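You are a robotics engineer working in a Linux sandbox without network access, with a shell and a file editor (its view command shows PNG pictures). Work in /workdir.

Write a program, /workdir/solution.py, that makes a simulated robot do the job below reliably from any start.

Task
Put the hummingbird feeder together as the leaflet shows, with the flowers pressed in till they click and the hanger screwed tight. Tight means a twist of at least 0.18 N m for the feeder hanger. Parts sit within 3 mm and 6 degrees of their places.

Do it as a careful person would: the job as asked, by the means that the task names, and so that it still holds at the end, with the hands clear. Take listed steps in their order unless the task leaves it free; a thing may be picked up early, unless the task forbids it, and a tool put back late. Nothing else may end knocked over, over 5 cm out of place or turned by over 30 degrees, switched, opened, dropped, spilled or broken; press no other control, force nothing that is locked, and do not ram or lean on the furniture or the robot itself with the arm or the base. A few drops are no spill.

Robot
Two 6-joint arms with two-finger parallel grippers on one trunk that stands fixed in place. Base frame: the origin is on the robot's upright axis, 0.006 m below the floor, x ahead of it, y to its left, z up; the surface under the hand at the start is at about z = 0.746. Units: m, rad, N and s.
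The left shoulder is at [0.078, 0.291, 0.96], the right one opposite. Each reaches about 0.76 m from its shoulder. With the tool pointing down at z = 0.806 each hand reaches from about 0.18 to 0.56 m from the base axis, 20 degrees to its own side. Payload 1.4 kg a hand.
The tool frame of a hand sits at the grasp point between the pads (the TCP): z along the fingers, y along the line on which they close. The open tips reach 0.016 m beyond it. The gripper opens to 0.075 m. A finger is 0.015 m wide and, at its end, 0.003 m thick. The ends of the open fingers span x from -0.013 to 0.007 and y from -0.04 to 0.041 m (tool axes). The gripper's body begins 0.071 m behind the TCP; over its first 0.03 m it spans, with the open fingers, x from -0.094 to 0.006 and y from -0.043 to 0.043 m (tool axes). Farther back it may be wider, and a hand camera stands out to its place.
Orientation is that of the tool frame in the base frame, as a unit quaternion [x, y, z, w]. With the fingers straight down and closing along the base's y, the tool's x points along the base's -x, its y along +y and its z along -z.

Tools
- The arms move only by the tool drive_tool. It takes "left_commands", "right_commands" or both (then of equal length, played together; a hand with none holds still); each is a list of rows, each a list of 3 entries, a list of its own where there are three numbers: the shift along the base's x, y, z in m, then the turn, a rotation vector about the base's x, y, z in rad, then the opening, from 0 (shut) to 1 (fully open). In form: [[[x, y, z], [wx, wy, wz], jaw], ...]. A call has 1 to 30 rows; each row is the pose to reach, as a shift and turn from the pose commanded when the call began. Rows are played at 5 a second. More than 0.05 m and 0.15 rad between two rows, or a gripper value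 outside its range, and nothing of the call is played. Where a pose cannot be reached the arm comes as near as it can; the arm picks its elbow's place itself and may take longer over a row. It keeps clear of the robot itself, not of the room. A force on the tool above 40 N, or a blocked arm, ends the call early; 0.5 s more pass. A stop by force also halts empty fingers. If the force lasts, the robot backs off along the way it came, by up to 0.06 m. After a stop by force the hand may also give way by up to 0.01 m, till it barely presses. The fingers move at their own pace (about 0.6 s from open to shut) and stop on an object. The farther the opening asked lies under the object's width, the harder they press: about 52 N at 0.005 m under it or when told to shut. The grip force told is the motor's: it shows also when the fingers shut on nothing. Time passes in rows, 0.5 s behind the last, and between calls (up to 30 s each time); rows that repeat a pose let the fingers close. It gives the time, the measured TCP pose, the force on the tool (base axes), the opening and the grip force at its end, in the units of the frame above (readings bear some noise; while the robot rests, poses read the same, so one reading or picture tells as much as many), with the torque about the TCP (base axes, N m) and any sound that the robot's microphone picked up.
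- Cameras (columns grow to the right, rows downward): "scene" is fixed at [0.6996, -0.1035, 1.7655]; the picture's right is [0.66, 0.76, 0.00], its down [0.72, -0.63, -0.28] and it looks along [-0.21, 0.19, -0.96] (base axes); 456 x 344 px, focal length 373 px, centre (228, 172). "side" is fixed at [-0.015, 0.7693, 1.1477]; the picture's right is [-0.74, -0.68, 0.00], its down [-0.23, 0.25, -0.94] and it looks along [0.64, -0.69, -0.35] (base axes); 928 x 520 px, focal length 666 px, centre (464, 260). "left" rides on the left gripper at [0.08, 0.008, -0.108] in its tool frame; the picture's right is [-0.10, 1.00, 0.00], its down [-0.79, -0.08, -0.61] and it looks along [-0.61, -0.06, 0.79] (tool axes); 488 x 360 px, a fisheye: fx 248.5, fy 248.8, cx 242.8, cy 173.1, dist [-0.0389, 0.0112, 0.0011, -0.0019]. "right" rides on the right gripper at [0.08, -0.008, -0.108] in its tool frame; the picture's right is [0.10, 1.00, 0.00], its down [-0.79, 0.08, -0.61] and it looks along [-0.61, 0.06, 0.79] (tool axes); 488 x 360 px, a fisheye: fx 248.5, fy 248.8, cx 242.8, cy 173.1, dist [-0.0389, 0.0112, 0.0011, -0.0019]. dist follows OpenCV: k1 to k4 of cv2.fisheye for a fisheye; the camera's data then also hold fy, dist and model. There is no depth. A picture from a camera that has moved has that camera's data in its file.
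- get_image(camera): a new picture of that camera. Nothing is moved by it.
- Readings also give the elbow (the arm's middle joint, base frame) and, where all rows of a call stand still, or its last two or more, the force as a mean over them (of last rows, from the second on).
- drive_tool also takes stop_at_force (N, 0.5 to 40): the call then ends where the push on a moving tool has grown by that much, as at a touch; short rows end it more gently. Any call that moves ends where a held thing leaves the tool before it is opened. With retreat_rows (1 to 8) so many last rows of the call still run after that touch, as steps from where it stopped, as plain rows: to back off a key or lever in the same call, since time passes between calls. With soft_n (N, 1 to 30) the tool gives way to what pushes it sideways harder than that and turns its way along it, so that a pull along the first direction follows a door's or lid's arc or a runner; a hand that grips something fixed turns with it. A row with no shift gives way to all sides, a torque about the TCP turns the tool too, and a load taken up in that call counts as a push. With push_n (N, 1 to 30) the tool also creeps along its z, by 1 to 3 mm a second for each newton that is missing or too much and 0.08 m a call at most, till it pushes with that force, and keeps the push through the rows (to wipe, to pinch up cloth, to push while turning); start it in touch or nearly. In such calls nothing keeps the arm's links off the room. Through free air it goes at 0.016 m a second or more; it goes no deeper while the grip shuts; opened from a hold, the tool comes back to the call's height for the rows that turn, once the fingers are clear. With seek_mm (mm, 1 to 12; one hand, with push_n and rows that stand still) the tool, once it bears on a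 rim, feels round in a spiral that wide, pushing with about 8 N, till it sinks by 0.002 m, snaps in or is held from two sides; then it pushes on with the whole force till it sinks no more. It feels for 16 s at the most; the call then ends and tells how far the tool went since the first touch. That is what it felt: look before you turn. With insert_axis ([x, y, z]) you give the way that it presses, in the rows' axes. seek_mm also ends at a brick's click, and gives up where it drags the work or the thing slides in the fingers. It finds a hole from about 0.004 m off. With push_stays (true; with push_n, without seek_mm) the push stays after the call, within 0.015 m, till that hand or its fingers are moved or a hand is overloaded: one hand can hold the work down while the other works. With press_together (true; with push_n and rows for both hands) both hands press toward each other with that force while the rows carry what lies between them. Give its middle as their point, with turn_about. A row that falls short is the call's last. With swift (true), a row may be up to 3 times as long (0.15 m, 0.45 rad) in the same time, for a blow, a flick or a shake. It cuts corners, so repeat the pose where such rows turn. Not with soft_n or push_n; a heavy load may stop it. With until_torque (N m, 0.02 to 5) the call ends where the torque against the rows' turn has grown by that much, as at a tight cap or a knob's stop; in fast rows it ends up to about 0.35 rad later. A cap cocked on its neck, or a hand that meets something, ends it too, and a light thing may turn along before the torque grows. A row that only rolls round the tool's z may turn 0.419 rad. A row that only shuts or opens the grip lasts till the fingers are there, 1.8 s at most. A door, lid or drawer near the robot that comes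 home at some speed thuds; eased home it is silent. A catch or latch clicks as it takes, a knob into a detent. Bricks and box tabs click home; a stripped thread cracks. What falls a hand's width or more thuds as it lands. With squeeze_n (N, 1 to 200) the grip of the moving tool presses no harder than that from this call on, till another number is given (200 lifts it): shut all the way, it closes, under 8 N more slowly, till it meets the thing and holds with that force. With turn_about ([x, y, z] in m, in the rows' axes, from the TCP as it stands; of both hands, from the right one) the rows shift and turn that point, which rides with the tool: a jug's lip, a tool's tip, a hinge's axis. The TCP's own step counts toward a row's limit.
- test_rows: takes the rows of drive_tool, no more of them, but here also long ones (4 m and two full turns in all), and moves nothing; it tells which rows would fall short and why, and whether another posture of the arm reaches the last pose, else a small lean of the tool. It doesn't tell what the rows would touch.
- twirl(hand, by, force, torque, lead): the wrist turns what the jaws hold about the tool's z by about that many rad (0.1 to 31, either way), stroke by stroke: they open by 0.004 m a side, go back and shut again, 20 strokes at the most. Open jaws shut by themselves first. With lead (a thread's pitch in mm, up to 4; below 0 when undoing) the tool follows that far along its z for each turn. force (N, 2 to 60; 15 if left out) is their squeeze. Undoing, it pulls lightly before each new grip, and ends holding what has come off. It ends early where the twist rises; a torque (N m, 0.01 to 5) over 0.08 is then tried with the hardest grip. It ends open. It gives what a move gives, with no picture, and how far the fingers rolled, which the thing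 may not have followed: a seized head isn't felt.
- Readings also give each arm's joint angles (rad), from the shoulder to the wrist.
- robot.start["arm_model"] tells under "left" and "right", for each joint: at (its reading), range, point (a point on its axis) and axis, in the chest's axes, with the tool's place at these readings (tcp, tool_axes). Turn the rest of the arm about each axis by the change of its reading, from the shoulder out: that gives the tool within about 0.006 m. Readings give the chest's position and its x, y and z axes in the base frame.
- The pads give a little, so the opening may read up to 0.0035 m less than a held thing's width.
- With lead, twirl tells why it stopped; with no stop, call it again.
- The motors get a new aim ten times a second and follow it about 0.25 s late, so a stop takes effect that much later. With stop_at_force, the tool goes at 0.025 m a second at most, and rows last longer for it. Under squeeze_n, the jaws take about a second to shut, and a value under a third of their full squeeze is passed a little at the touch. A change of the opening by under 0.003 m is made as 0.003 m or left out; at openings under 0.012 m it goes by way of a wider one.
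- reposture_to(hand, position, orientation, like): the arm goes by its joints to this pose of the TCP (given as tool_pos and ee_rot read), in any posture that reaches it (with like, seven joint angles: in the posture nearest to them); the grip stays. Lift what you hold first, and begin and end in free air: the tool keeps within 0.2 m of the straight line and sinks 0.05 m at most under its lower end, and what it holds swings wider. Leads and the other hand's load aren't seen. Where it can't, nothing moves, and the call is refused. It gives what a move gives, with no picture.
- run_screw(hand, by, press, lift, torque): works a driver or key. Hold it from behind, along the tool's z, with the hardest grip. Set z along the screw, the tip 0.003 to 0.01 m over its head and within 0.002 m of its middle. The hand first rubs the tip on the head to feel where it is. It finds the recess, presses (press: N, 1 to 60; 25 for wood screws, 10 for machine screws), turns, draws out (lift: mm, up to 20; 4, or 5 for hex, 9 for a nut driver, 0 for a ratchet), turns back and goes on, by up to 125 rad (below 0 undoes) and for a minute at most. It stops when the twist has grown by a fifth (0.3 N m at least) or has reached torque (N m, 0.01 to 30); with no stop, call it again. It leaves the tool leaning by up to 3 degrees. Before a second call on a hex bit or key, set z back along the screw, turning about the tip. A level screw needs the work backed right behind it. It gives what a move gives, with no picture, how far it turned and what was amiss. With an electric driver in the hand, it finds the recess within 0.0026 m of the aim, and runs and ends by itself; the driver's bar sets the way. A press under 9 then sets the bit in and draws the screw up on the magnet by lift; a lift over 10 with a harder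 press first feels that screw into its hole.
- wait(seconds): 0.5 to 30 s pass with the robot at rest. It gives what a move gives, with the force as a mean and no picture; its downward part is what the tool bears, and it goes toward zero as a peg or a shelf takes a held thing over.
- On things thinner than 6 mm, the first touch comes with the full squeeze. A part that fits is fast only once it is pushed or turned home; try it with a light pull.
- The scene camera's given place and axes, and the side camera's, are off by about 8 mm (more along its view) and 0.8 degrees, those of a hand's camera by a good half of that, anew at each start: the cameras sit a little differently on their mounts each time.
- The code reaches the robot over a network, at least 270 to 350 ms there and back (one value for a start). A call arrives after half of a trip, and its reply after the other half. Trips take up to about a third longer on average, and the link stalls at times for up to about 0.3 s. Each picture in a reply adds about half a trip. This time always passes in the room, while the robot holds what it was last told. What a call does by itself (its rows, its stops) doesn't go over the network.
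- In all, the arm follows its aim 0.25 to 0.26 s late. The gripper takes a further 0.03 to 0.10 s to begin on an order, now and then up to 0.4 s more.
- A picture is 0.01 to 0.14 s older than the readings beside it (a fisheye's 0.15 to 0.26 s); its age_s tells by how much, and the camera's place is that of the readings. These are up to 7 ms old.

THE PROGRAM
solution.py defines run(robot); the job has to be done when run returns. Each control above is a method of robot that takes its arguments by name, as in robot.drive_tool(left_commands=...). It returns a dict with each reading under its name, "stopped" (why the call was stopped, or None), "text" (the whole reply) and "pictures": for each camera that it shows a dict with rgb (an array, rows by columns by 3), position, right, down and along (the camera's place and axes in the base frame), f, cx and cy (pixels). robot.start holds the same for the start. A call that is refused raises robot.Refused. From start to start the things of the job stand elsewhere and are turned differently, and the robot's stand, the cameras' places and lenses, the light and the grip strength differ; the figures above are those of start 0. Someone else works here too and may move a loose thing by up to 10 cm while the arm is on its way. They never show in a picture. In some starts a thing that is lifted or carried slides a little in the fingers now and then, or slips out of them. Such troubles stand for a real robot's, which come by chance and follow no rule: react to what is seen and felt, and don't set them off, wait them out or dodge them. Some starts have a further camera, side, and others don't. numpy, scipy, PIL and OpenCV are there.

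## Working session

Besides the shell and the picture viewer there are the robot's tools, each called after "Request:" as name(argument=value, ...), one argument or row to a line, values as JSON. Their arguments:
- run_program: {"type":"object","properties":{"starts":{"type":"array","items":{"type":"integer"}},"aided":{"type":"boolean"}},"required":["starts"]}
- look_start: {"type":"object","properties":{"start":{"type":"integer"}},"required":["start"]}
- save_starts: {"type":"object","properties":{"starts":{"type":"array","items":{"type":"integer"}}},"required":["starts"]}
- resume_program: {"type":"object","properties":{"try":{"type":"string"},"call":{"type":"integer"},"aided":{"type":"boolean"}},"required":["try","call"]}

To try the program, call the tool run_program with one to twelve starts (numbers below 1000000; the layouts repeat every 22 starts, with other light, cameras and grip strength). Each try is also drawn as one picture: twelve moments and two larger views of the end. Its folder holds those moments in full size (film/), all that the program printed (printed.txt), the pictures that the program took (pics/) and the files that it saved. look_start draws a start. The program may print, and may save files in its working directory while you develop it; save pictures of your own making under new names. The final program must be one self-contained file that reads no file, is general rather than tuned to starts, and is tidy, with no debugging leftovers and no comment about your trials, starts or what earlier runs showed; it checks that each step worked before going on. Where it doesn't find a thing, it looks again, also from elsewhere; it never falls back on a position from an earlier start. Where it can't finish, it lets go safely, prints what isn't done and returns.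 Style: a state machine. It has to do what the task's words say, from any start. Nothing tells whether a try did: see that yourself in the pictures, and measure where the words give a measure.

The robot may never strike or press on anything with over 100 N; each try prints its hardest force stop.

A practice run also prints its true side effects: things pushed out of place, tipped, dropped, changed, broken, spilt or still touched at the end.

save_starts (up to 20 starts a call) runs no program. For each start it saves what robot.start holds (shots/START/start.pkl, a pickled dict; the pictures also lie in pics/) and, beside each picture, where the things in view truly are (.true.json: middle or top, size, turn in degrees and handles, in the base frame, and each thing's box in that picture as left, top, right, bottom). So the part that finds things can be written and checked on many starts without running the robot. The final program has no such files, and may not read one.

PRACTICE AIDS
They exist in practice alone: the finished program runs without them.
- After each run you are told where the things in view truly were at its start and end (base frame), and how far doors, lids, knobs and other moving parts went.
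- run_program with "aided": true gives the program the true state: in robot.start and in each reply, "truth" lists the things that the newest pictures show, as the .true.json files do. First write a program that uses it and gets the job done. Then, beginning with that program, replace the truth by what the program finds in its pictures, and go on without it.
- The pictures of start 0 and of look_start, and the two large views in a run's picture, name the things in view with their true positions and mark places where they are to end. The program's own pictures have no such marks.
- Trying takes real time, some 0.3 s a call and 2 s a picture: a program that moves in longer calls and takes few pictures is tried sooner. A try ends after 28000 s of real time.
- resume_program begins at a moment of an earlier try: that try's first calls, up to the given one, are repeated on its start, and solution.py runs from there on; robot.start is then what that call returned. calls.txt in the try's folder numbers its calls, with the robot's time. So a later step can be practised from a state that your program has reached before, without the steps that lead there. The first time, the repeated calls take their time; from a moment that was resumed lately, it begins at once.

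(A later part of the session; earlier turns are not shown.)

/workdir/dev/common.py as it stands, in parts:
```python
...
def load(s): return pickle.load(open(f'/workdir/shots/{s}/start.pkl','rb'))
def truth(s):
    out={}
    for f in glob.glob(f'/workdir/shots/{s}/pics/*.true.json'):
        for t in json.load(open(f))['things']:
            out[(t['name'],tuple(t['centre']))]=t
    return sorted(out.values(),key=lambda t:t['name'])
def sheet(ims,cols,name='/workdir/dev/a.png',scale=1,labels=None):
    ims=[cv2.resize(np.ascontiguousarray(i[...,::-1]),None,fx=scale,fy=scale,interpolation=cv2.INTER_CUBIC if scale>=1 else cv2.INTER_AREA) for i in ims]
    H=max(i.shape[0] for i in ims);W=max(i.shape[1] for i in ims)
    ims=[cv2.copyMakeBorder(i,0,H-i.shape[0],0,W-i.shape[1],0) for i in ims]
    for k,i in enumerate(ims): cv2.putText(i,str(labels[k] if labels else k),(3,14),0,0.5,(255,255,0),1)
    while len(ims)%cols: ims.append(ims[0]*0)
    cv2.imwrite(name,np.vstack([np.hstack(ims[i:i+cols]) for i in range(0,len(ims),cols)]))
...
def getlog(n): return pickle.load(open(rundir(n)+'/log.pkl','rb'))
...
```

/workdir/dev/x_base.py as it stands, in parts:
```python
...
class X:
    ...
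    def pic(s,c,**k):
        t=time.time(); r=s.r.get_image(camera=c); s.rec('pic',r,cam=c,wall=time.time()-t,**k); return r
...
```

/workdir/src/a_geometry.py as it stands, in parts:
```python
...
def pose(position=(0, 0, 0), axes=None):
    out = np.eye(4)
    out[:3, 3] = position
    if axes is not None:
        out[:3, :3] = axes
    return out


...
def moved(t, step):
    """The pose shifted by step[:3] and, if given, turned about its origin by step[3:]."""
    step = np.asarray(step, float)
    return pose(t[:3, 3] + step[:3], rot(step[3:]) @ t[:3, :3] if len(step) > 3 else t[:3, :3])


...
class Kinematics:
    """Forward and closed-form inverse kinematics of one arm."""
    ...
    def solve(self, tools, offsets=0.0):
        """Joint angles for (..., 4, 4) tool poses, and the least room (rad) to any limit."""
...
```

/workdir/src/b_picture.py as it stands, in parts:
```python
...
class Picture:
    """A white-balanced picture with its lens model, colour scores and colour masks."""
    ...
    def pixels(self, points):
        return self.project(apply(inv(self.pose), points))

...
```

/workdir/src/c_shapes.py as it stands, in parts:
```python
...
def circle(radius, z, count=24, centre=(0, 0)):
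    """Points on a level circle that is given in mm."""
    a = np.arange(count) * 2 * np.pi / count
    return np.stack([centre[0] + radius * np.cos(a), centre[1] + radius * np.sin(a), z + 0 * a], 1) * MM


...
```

```bash
cd /workdir && for f in dev/common.py dev/lib.py dev/aid.py dev/x_base.py dev/t_world.py; do echo "### $f"; cat $f; done; cat dev/o1.txt; ls runs/003_start0/pics | head -50
```

```text
### dev/common.py
import pickle, json, glob, numpy as np, cv2, os
def load(s): return pickle.load(open(f'/workdir/shots/{s}/start.pkl','rb'))
def truth(s):
    out={}
    for f in glob.glob(f'/workdir/shots/{s}/pics/*.true.json'):
        for t in json.load(open(f))['things']:
            out[(t['name'],tuple(t['centre']))]=t
    return sorted(out.values(),key=lambda t:t['name'])
def sheet(ims,cols,name='/workdir/dev/a.png',scale=1,labels=None):
    ims=[cv2.resize(np.ascontiguousarray(i[...,::-1]),None,fx=scale,fy=scale,interpolation=cv2.INTER_CUBIC if scale>=1 else cv2.INTER_AREA) for i in ims]
    H=max(i.shape[0] for i in ims);W=max(i.shape[1] for i in ims)
    ims=[cv2.copyMakeBorder(i,0,H-i.shape[0],0,W-i.shape[1],0) for i in ims]
    for k,i in enumerate(ims): cv2.putText(i,str(labels[k] if labels else k),(3,14),0,0.5,(255,255,0),1)
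    while len(ims)%cols: ims.append(ims[0]*0)
    cv2.imwrite(name,np.vstack([np.hstack(ims[i:i+cols]) for i in range(0,len(ims),cols)]))
def rundir(n): return sorted(glob.glob(f'/workdir/runs/{n:03d}_*') if isinstance(n,int) else glob.glob(f'/workdir/runs/{n}*'))[0]
def getlog(n): return pickle.load(open(rundir(n)+'/log.pkl','rb'))
np.set_printoptions(precision=4,suppress=True,linewidth=170)
### dev/lib.py
import os
os.environ['OMP_NUM_THREADS']='1';os.environ['OPENBLAS_NUM_THREADS']='1'
from common import *
for f in sorted(glob.glob('/workdir/src/*.py')): exec(compile(open(f).read(),f,'exec'))
exec(open('/workdir/dev/aid.py').read())
### dev/aid.py
KIND={'feeder dish':DISH,'feeder cover':COVER,'feeder flower':FLOWER,'ant guard':GUARD,'feeder hanger':HANGER}
def true_pose(t):
    R=rot(EZ*t['yaw']*DEG)@rot(EX*t['tilt']*DEG)
    return pose(np.array(t['centre'])-R@KIND[t['name']].middle,R)
def draw(pic,items,S=3):
    im=cv2.resize(np.clip(pic.rgb,0,255).astype(np.uint8),None,fx=S,fy=S,interpolation=cv2.INTER_CUBIC)
    for px,col in items:
        for u in px: cv2.circle(im,tuple(int(v) for v in np.round(((u+0.5)*S-0.5)*16)),12,col,-1,cv2.LINE_AA,4)
    return im
### dev/x_base.py
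import pickle, time
import numpy as np, cv2
from scipy.spatial.transform import Rotation as Rot
np.set_printoptions(precision=4, suppress=True, linewidth=160)
def rv(v): return Rot.from_rotvec(np.asarray(v,float)).as_matrix()
def lg(R): return Rot.from_matrix(R).as_rotvec()
DOWN=np.diag([-1.,1,-1])
def ori(yaw,tilt=0,roll=0):
    return rv([0,0,np.radians(yaw)])@rv([0,-np.radians(tilt),0])@rv([np.radians(roll),0,0])@DOWN
class X:
    def __init__(s,robot):
        s.r=robot; s.last=robot.start; s.jaw={h:1.0 if robot.start[h+'_grasp_force']<2 else 0. for h in('left','right')}; s.log=[]
    def pose(s,h): return np.array(s.last[h+'_tool_pos']),Rot.from_quat(s.last[h+'_ee_rot']).as_matrix()
    def rec(s,tag,r,**k):
        s.log.append(dict(tag=tag,reply=r,last={a:b for a,b in s.last.items() if a!='pictures'},**k))
    def drive(s,h,rows,**k):
        t=time.time()
        s.last=s.r.drive_tool(**{h+'_commands':[[list(map(float,a)),list(map(float,b)),float(c)] for a,b,c in rows]},**k)
        s.rec('drive',s.last,h=h,rows=rows,wall=time.time()-t)
        return s.last
    def rel(s,h,d,w=(0,0,0),jaw=None,step=0.04,hold=0,**k):
        d=np.asarray(d,float);w=np.asarray(w,float)
        if jaw is not None: s.jaw[h]=jaw
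        n=int(max(np.linalg.norm(d)/step,np.linalg.norm(w)/0.14))+1
        return s.drive(h,[(d*min(i,n)/n,w*min(i,n)/n,s.jaw[h]) for i in range(1,n+1+hold)],**k)
    def go(s,h,p,R,**k):
        p0,R0=s.pose(h)
        r=s.rel(h,np.array(p)-p0,lg(R@R0.T),**k)
        p1,R1=s.pose(h)
        print('go',h,np.array(p),'err mm',((p1-p)*1e3).round(1),'deg',np.degrees(lg(R1@R.T)).round(1),'F',r[h+'_wrist_force'],r['stopped'])
        return r
    def pic(s,c,**k):
        t=time.time(); r=s.r.get_image(camera=c); s.rec('pic',r,cam=c,wall=time.time()-t,**k); return r
    def save(s): pickle.dump(s.log,open('log.pkl','wb'))
### dev/t_world.py
from lib import *
import sys,time
for s in map(int,sys.argv[1:]):
    L=getlog(f'004_start{s}'); st=L[0]['reply']; W=World(st); rng=np.random.default_rng(0); TT={}
    for t in truth(s):
        if t['tilt']==73: continue
        TT[W.add(KIND[t['name']],moved(true_pose(t),np.r_[rng.normal(size=2)*.006,0,0,0,rng.uniform(0,6)*(t['tilt']==0)]))]=t
    n=0;t0=time.time();stat={}
    for l in L[1:]:
        if l['tag']=='drive': W.read(l['reply']); continue
        pic=Picture(l['cam'],l['reply']['pictures'][l['cam']])
        if l.get('finger') and W.arms[pic.name].width>0.02: f=W.see_fingers(pic); print('fing',round(f.support,2),round(f.surprise,1),W.arms[pic.name].errors[20:]*1e3) if n in(2,71) else 0
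        F=W.see(pic); n+=1
        for p,f in F.items():
            if f.share>0.3 and f.support>0: stat.setdefault(p.shape.name,[]).append((f.support,f.surprise,f.good,f.swell))
        if n in(1,3,10,20,71,73,139):
            e=np.array([W.middle(p)-t['centre'] for p,t in TT.items()])*1e3
            print(n,pic.name,' '.join(f'{p.shape.name[0]}:{f.support:.2f}/{f.surprise:.0f}' for p,f in F.items() if f.share>0.3),'| mean',e.mean(0).round(1),'sd',e.std(0).round(1))
    print('s/pic',(time.time()-t0)/n)
    for k,v in stat.items(): v=np.array(v);print(k,len(v),'support',np.percentile(v[:,0],[5,50]),'surprise',np.percentile(v[:,1],[50,95]),v[:,2].mean().round(2),'swell',v[:,3].mean().round(2),v[:,3].std().round(2))
1 scene d:0.95/2 c:0.96/7 a:0.91/0 | mean [-1.  -0.5  0.1] sd [6.4 3.  0.2]
fing 0.79 1.0 [ 2.031   1.4894 -2.0884 -2.2003 -1.9466  3.2615]
3 left d:0.86/3 c:0.96/2 a:0.70/3 h:0.57/0 | mean [ 0.8 -4.3  0.8] sd [3.3 1.8 0.2]
10 left a:0.77/2 h:0.63/0 f:0.72/4 f:0.57/1 | mean [ 0.1 -3.5 -0.2] sd [3.  0.8 0.2]
20 left d:0.82/2 a:0.84/2 h:0.70/3 f:0.68/1 | mean [-0.5 -4.  -1.9] sd [1.2 0.9 0.2]
71 left d:0.82/0 c:0.93/0 a:0.80/0 | mean [-0.7 -3.8 -2.7] sd [1.3 0.8 0.2]
fing 0.77 3.0 [-1.8787 -2.4737  2.5187  0.7401  8.834  -0.1805]
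73 right d:0.85/1 c:0.84/0 a:0.78/0 h:0.66/1 f:0.88/1 | mean [-1.  -2.6 -3. ] sd [1.3 0.8 0.2]
139 right d:0.82/2 c:0.78/1 f:0.65/0 | mean [-1.  -3.1 -2.8] sd [1.5 0.7 0.1]
s/pic 0.1446292213031224
dish 138 support [0.736  0.8267] surprise [1.2645 7.5351] 1.0 swell 0.18 0.11
cover 113 support [0.7781 0.9337] surprise [0.6631 4.5637] 1.0 swell -0.15 0.07
ant guard 69 support [0.6735 0.7891] surprise [0.8857 4.7879] 1.0 swell -0.37 0.16
hanger 96 support [0.5097 0.6527] surprise [0.6223 3.4257] 0.72 swell -0.14 0.24
flower 185 support [0.5286 0.7194] surprise [0.4257 3.3948] 0.84 swell -0.03 0.08
000_left.json
000_left.png
000_right.json
000_right.png
000_scene.json
000_scene.png
000_side.json
000_side.png
002_left.json
002_left.png
005_left.json
005_left.png
008_left.json
008_left.png
010_left.json
010_left.png
013_left.json
013_left.png
015_left.json
015_left.png
018_left.json
018_left.png
020_left.json
020_left.png
022_left.json
022_left.png
025_left.json
025_left.png
028_right.json
028_right.png
031_right.json
031_right.png
033_right.json
033_right.png
036_right.json
036_right.png
038_right.json
038_right.png
040_right.json
040_right.png
041_side.json
041_side.png
```

View /workdir/start0/pics/000_side.png

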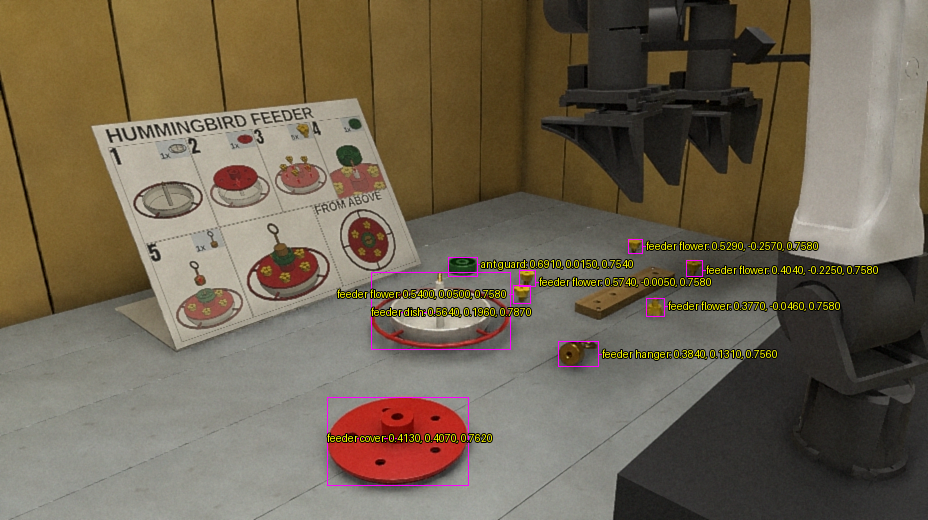

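View /workdir/start0/pics/000_scene.png

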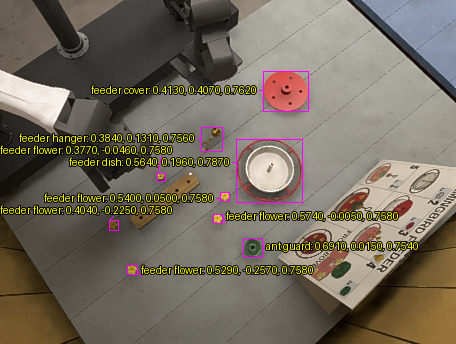

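```bash
cd /workdir/dev && cat > v1.py <<'E'
from lib import *
fs=sorted(glob.glob('/workdir/runs/003_start0/pics/*.png'))
fs=[f for f in fs if 'left' in f or 'right' in f][2:]
sheet([cv2.imread(f)[...,::-1] for f in fs],4,labels=[f[-13:] for f in fs])
E
python3 v1.py; python3 -c "
import sys; sys.path.insert(0,'/workdir/dev')
from common import *
for t in truth(0): print(t)"
```

```text
{'name': 'ant guard', 'centre': [0.691, 0.015, 0.754], 'size': [0.048, 0.048, 0.016], 'yaw': 79.0, 'tilt': 0, 'foot_top_z': [0.746, 0.762], 'box': [187, 246, 206, 264]}
{'name': 'feeder cover', 'centre': [0.413, 0.407, 0.762], 'size': [0.136, 0.136, 0.031], 'yaw': -171.0, 'tilt': 0, 'foot_top_z': [0.746, 0.777], 'box': [349, 107, 417, 179]}
{'name': 'feeder dish', 'centre': [0.564, 0.196, 0.787], 'size': [0.187, 0.187, 0.081], 'yaw': 179.0, 'tilt': 0, 'foot_top_z': [0.746, 0.827], 'box': [223, 182, 315, 250]}
{'name': 'feeder flower', 'centre': [0.54, 0.05, 0.758], 'size': [0.024, 0.024, 0.023], 'yaw': 109.0, 'tilt': 0, 'foot_top_z': [0.746, 0.769], 'box': [189, 206, 201, 219]}
{'name': 'feeder flower', 'centre': [0.574, -0.005, 0.758], 'size': [0.024, 0.024, 0.023], 'yaw': 52.0, 'tilt': 0, 'foot_top_z': [0.746, 0.769]}
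{'name': 'feeder flower', 'centre': [0.377, -0.046, 0.758], 'size': [0.024, 0.024, 0.023], 'yaw': -145.0, 'tilt': 180, 'foot_top_z': [0.746, 0.769], 'box': [123, 134, 137, 148]}
{'name': 'feeder flower', 'centre': [0.529, -0.257, 0.758], 'size': [0.024, 0.024, 0.023], 'yaw': 62.0, 'tilt': 0, 'foot_top_z': [0.746, 0.769], 'box': [72, 201, 82, 213]}
{'name': 'feeder flower', 'centre': [0.404, -0.225, 0.758], 'size': [0.024, 0.024, 0.023], 'yaw': -165.0, 'tilt': 0, 'foot_top_z': [0.746, 0.769], 'box': [59, 158, 70, 170]}
{'name': 'feeder hanger', 'centre': [0.384, 0.131, 0.756], 'size': [0.028, 0.028, 0.074], 'yaw': 11.0, 'tilt': 102, 'foot_top_z': [0.734, 0.777], 'box': [207, 124, 253, 145]}
```

View /workdir/dev/a.png

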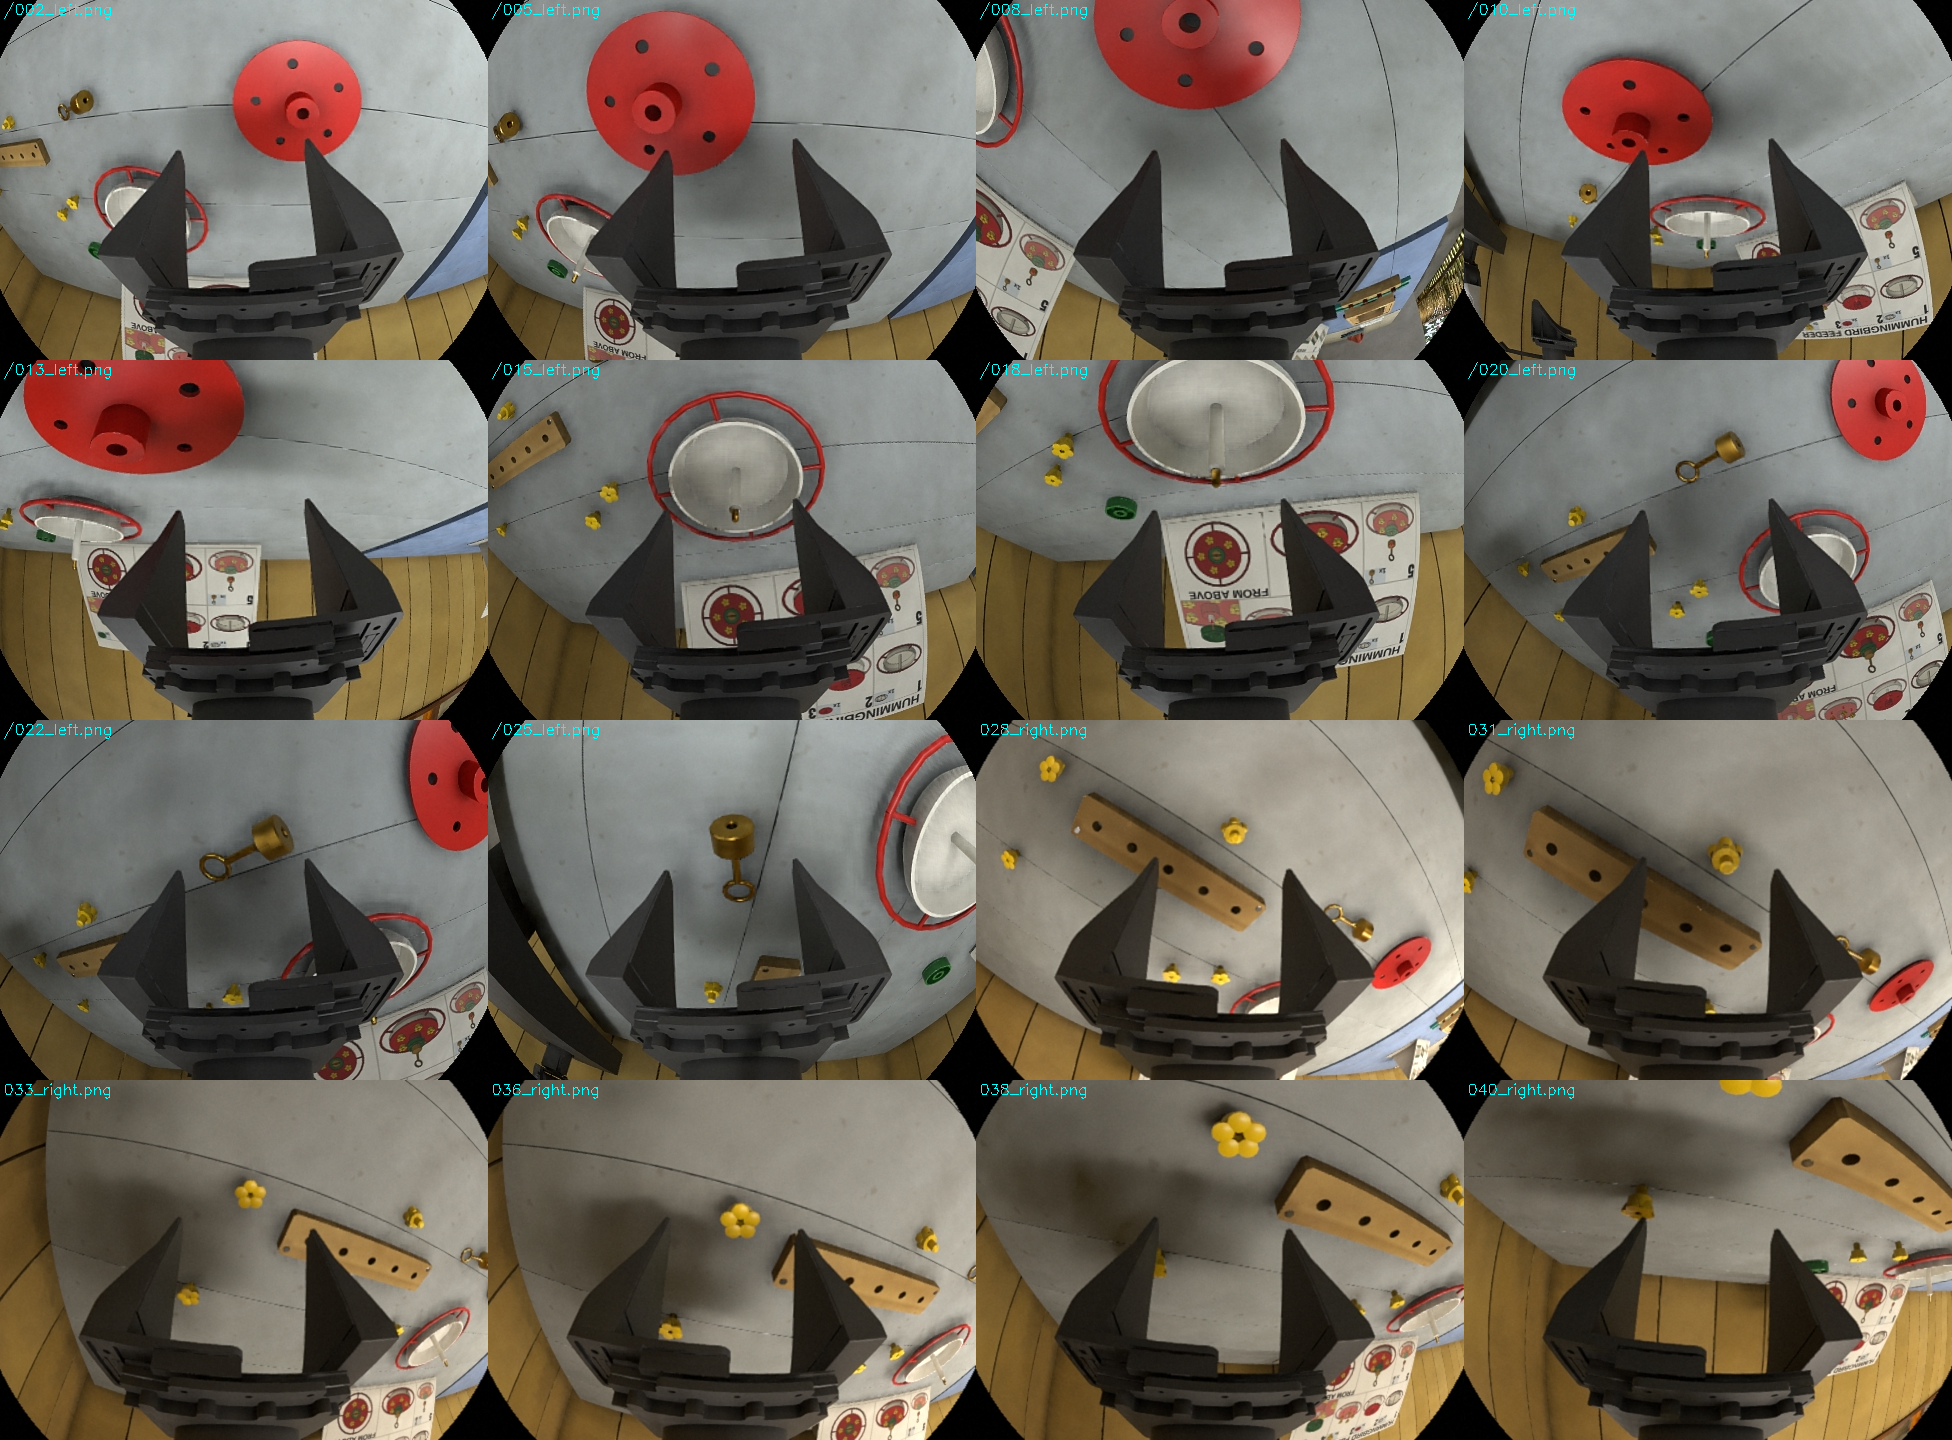

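```bash
cd /workdir/dev && cat > v2.py <<'E'
from lib import *
ims=[]
for s in range(22):
    st=load(s); pic=Picture('scene',st['pictures']['scene']); T=truth(s); z=[t for t in T if t['name']=='feeder dish'][0]['foot_top_z'][0]
    k=0.003
    xs=np.arange(0.95,-0.05,-k); ys=np.arange(0.85,-0.6,-k)
    P=np.stack([*np.meshgrid(xs,ys,indexing='ij'),np.full((len(xs),len(ys)),z)],-1)
    px=pic.pixels(P).astype(np.float32)
    im=cv2.remap(np.asarray(st['pictures']['scene']['rgb']),px[...,0],px[...,1],cv2.INTER_CUBIC)
    for y in(.3,-.3):
        for r,c in((.49,(0,255,0)),(.61,(0,200,255))): cv2.circle(im,(int((.85-y)/k),int((.95-.06)/k)),int(r/k),c,1)
    ims.append(im)
    d=[t for t in T if t['name']=='feeder dish'][0]['centre']
    print(s,'dish',d[:2],'L %.2f R %.2f'%(np.hypot(d[0]-.06,d[1]-.3),np.hypot(d[0]-.06,d[1]+.3)),' '.join('%s%.2f/%.2f'%(t['name'].split()[1][0],np.hypot(t['centre'][0]-.06,t['centre'][1]-.3),np.hypot(t['centre'][0]-.06,t['centre'][1]+.3)) for t in T if 'dish' not in t['name']))
sheet(ims,4)
E
python3 v2.py
```

```text
0 dish [0.564, 0.196] L 0.51 R 0.71 g0.69/0.71 c0.37/0.79 f0.54/0.59 f0.60/0.59 f0.47/0.41 f0.73/0.47 f0.63/0.35 h0.37/0.54
1 dish [0.477, 0.077] L 0.47 R 0.56 g0.71/0.37 c0.43/0.74 f0.81/0.64 f0.62/0.57 f0.67/0.64 f0.71/0.62 f0.63/0.33 h0.53/0.40
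2 dish [0.49, -0.049] L 0.55 R 0.50 g0.90/0.53 c0.50/0.72 f0.67/0.47 f0.81/0.39 f0.81/0.70 f0.59/0.32 f0.78/0.72 h0.79/0.54
3 dish [0.613, 0.114] L 0.58 R 0.69 g0.56/0.44 c0.50/0.82 f0.62/0.58 f0.66/0.42 f0.38/0.55 f0.39/0.48 f0.46/0.53 h0.82/0.61
4 dish [0.503, 0.139] L 0.47 R 0.62 g0.58/0.55 c0.34/0.75 f0.72/0.42 f0.65/0.49 f0.81/0.59 f0.77/0.70 f0.47/0.36 h0.50/0.44
5 dish [0.54, 0.209] L 0.49 R 0.70 g0.55/0.53 c0.49/0.86 f0.33/0.43 f0.52/0.58 f0.65/0.42 f0.33/0.55 f0.54/0.35 h0.64/0.32
6 dish [0.39, 0.226] L 0.34 R 0.62 g0.69/0.60 c0.51/0.93 f0.48/0.60 f0.63/0.50 f0.62/0.61 f0.72/0.48 f0.47/0.50 h0.40/0.41
7 dish [0.377, 0.112] L 0.37 R 0.52 g0.72/0.43 c0.66/0.91 f0.73/0.54 f0.67/0.55 f0.52/0.64 f0.49/0.38 f0.52/0.44 h0.66/0.67
8 dish [0.469, -0.039] L 0.53 R 0.49 g0.70/0.47 c0.48/0.70 f0.79/0.40 f0.84/0.52 f0.76/0.55 f0.86/0.63 f0.79/0.64 h0.88/0.51
9 dish [0.622, 0.173] L 0.58 R 0.73 g0.63/0.61 c0.53/0.87 f0.57/0.36 f0.40/0.43 f0.73/0.50 f0.72/0.47 f0.65/0.26 h0.37/0.58
10 dish [0.469, 0.11] L 0.45 R 0.58 g0.66/0.50 c0.40/0.81 f0.67/0.70 f0.61/0.65 f0.57/0.39 f0.44/0.39 f0.38/0.34 h0.63/0.78
11 dish [0.486, 0.085] L 0.48 R 0.57 g0.70/0.56 c0.33/0.72 f0.51/0.38 f0.76/0.55 f0.77/0.34 f0.54/0.25 f0.76/0.48 h0.61/0.48
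12 dish [0.395, 0.573] L 0.43 R 0.94 g0.27/0.77 c0.31/0.91 f0.16/0.69 f0.60/0.89 f0.37/0.79 f0.51/0.59 f0.19/0.59 h0.44/0.81
13 dish [0.574, 0.073] L 0.56 R 0.64 g0.71/0.62 c0.49/0.83 f0.69/0.32 f0.72/0.49 f0.43/0.33 f0.44/0.47 f0.34/0.42 h0.65/0.24
14 dish [0.421, 0.16] L 0.39 R 0.58 g0.61/0.61 c0.50/0.83 f0.55/0.30 f0.65/0.48 f0.58/0.39 f0.51/0.34 f0.71/0.49 h0.44/0.39
15 dish [0.419, 0.133] L 0.40 R 0.56 g0.71/0.68 c0.49/0.81 f0.61/0.33 f0.59/0.68 f0.58/0.62 f0.48/0.37 f0.71/0.49 h0.64/0.28
16 dish [0.487, 0.082] L 0.48 R 0.57 g0.65/0.56 c0.46/0.77 f0.56/0.34 f0.67/0.40 f0.58/0.26 f0.84/0.62 f0.69/0.64 h0.74/0.51
17 dish [0.563, 0.185] L 0.52 R 0.70 g0.65/0.63 c0.39/0.83 f0.42/0.50 f0.36/0.58 f0.32/0.65 f0.26/0.55 f0.79/0.58 h0.62/0.40
18 dish [0.574, 0.061] L 0.57 R 0.63 g0.78/0.57 c0.50/0.80 f0.74/0.48 f0.65/0.35 f0.80/0.53 f0.60/0.47 f0.39/0.44 h0.72/0.31
19 dish [0.603, -0.033] L 0.64 R 0.61 g0.65/0.32 c0.44/0.78 f0.53/0.69 f0.52/0.72 f0.47/0.27 f0.54/0.35 f0.36/0.59 h0.78/0.55
20 dish [0.417, 0.178] L 0.38 R 0.60 g0.52/0.70 c0.60/0.88 f0.59/0.63 f0.51/0.44 f0.41/0.46 f0.72/0.74 f0.55/0.50 h0.60/0.38
21 dish [0.468, 0.117] L 0.45 R 0.58 g0.59/0.74 c0.55/0.89 f0.65/0.44 f0.33/0.45 f0.63/0.71 f0.59/0.51 f0.59/0.31 h0.74/0.42
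```

View /workdir/dev/a.png

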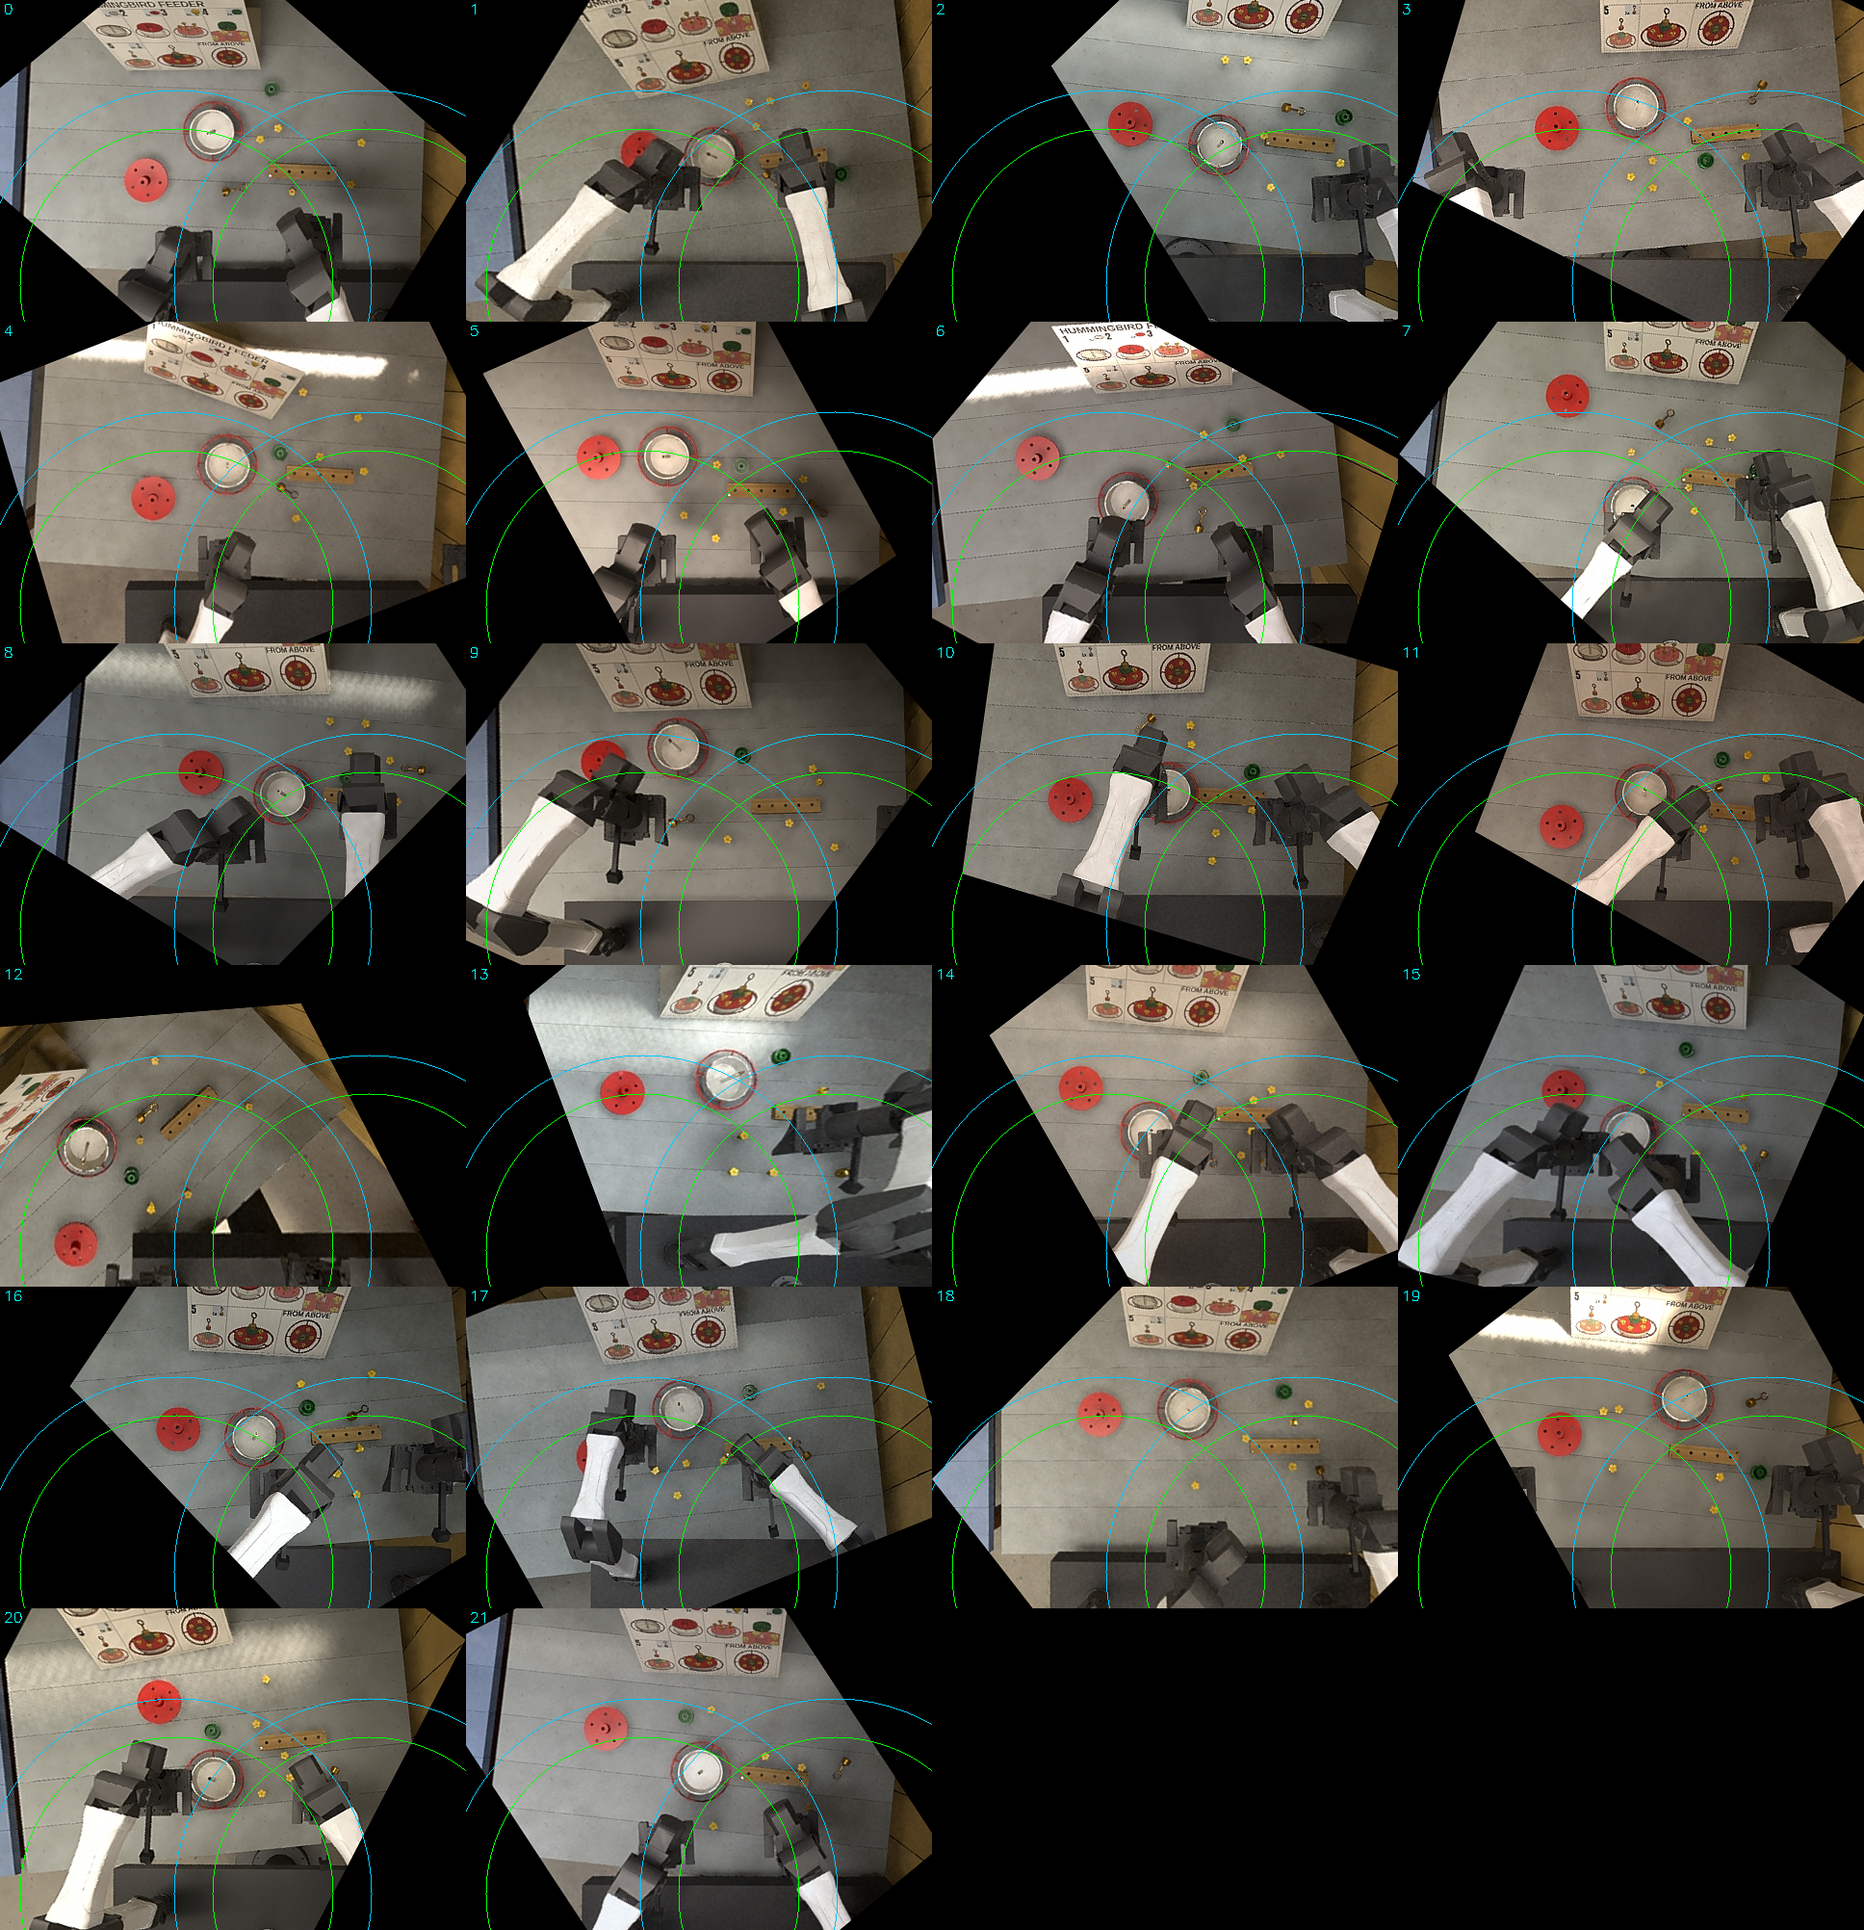

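```bash
cd /workdir/dev && cat > fr.py <<'E'
from lib import *
import sys
L=getlog(sys.argv[1]); st=L[0]['reply'] if 'arm_model' in L[0]['reply'] else load(1)
h=sys.argv[2]
K=Kinematics(st,h)
def rd(r): return pose(r[h+'_tool_pos'],Rotation.from_quat(r[h+'_ee_rot']).as_matrix())
cmd=rd(st); q0=K.solve(cmd)[0]; c0=q0
n=0
for l in L:
    if l['tag']!='drive' or l['h']!=h: continue
    a,b,_=l['rows'][-1]; cmd=moved(cmd,np.r_[a,b]); c=K.solve(cmd)[0]; q=K.solve(rd(l['reply']))[0]
    with np.printoptions(precision=1,formatter={'float':lambda v:'%6.1f'%v}): print('%2d'%len(l['rows']),'dc',(c-c0)*1e3,'dq',(q-q0)*1e3,'lag',(c-q)*1e3,l['reply']['stopped'] and 'STOP')
    q0,c0=q,c; n+=1
    if n>int(sys.argv[3]): break
E
python3 fr.py 005_start1 left 48
```

```text
Traceback (most recent call last):
  File "/workdir/dev/fr.py", line 3, in <module>
    L=getlog(sys.argv[1]); st=L[0]['reply'] if 'arm_model' in L[0]['reply'] else load(1)
  File "/workdir/dev/common.py", line 17, in getlog
    def getlog(n): return pickle.load(open(rundir(n)+'/log.pkl','rb'))
                                      ~~~~^^^^^^^^^^^^^^^^^^^^^^^^^^^
FileNotFoundError: [Errno 2] No such file or directory: '/workdir/runs/005_start1/log.pkl'
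```

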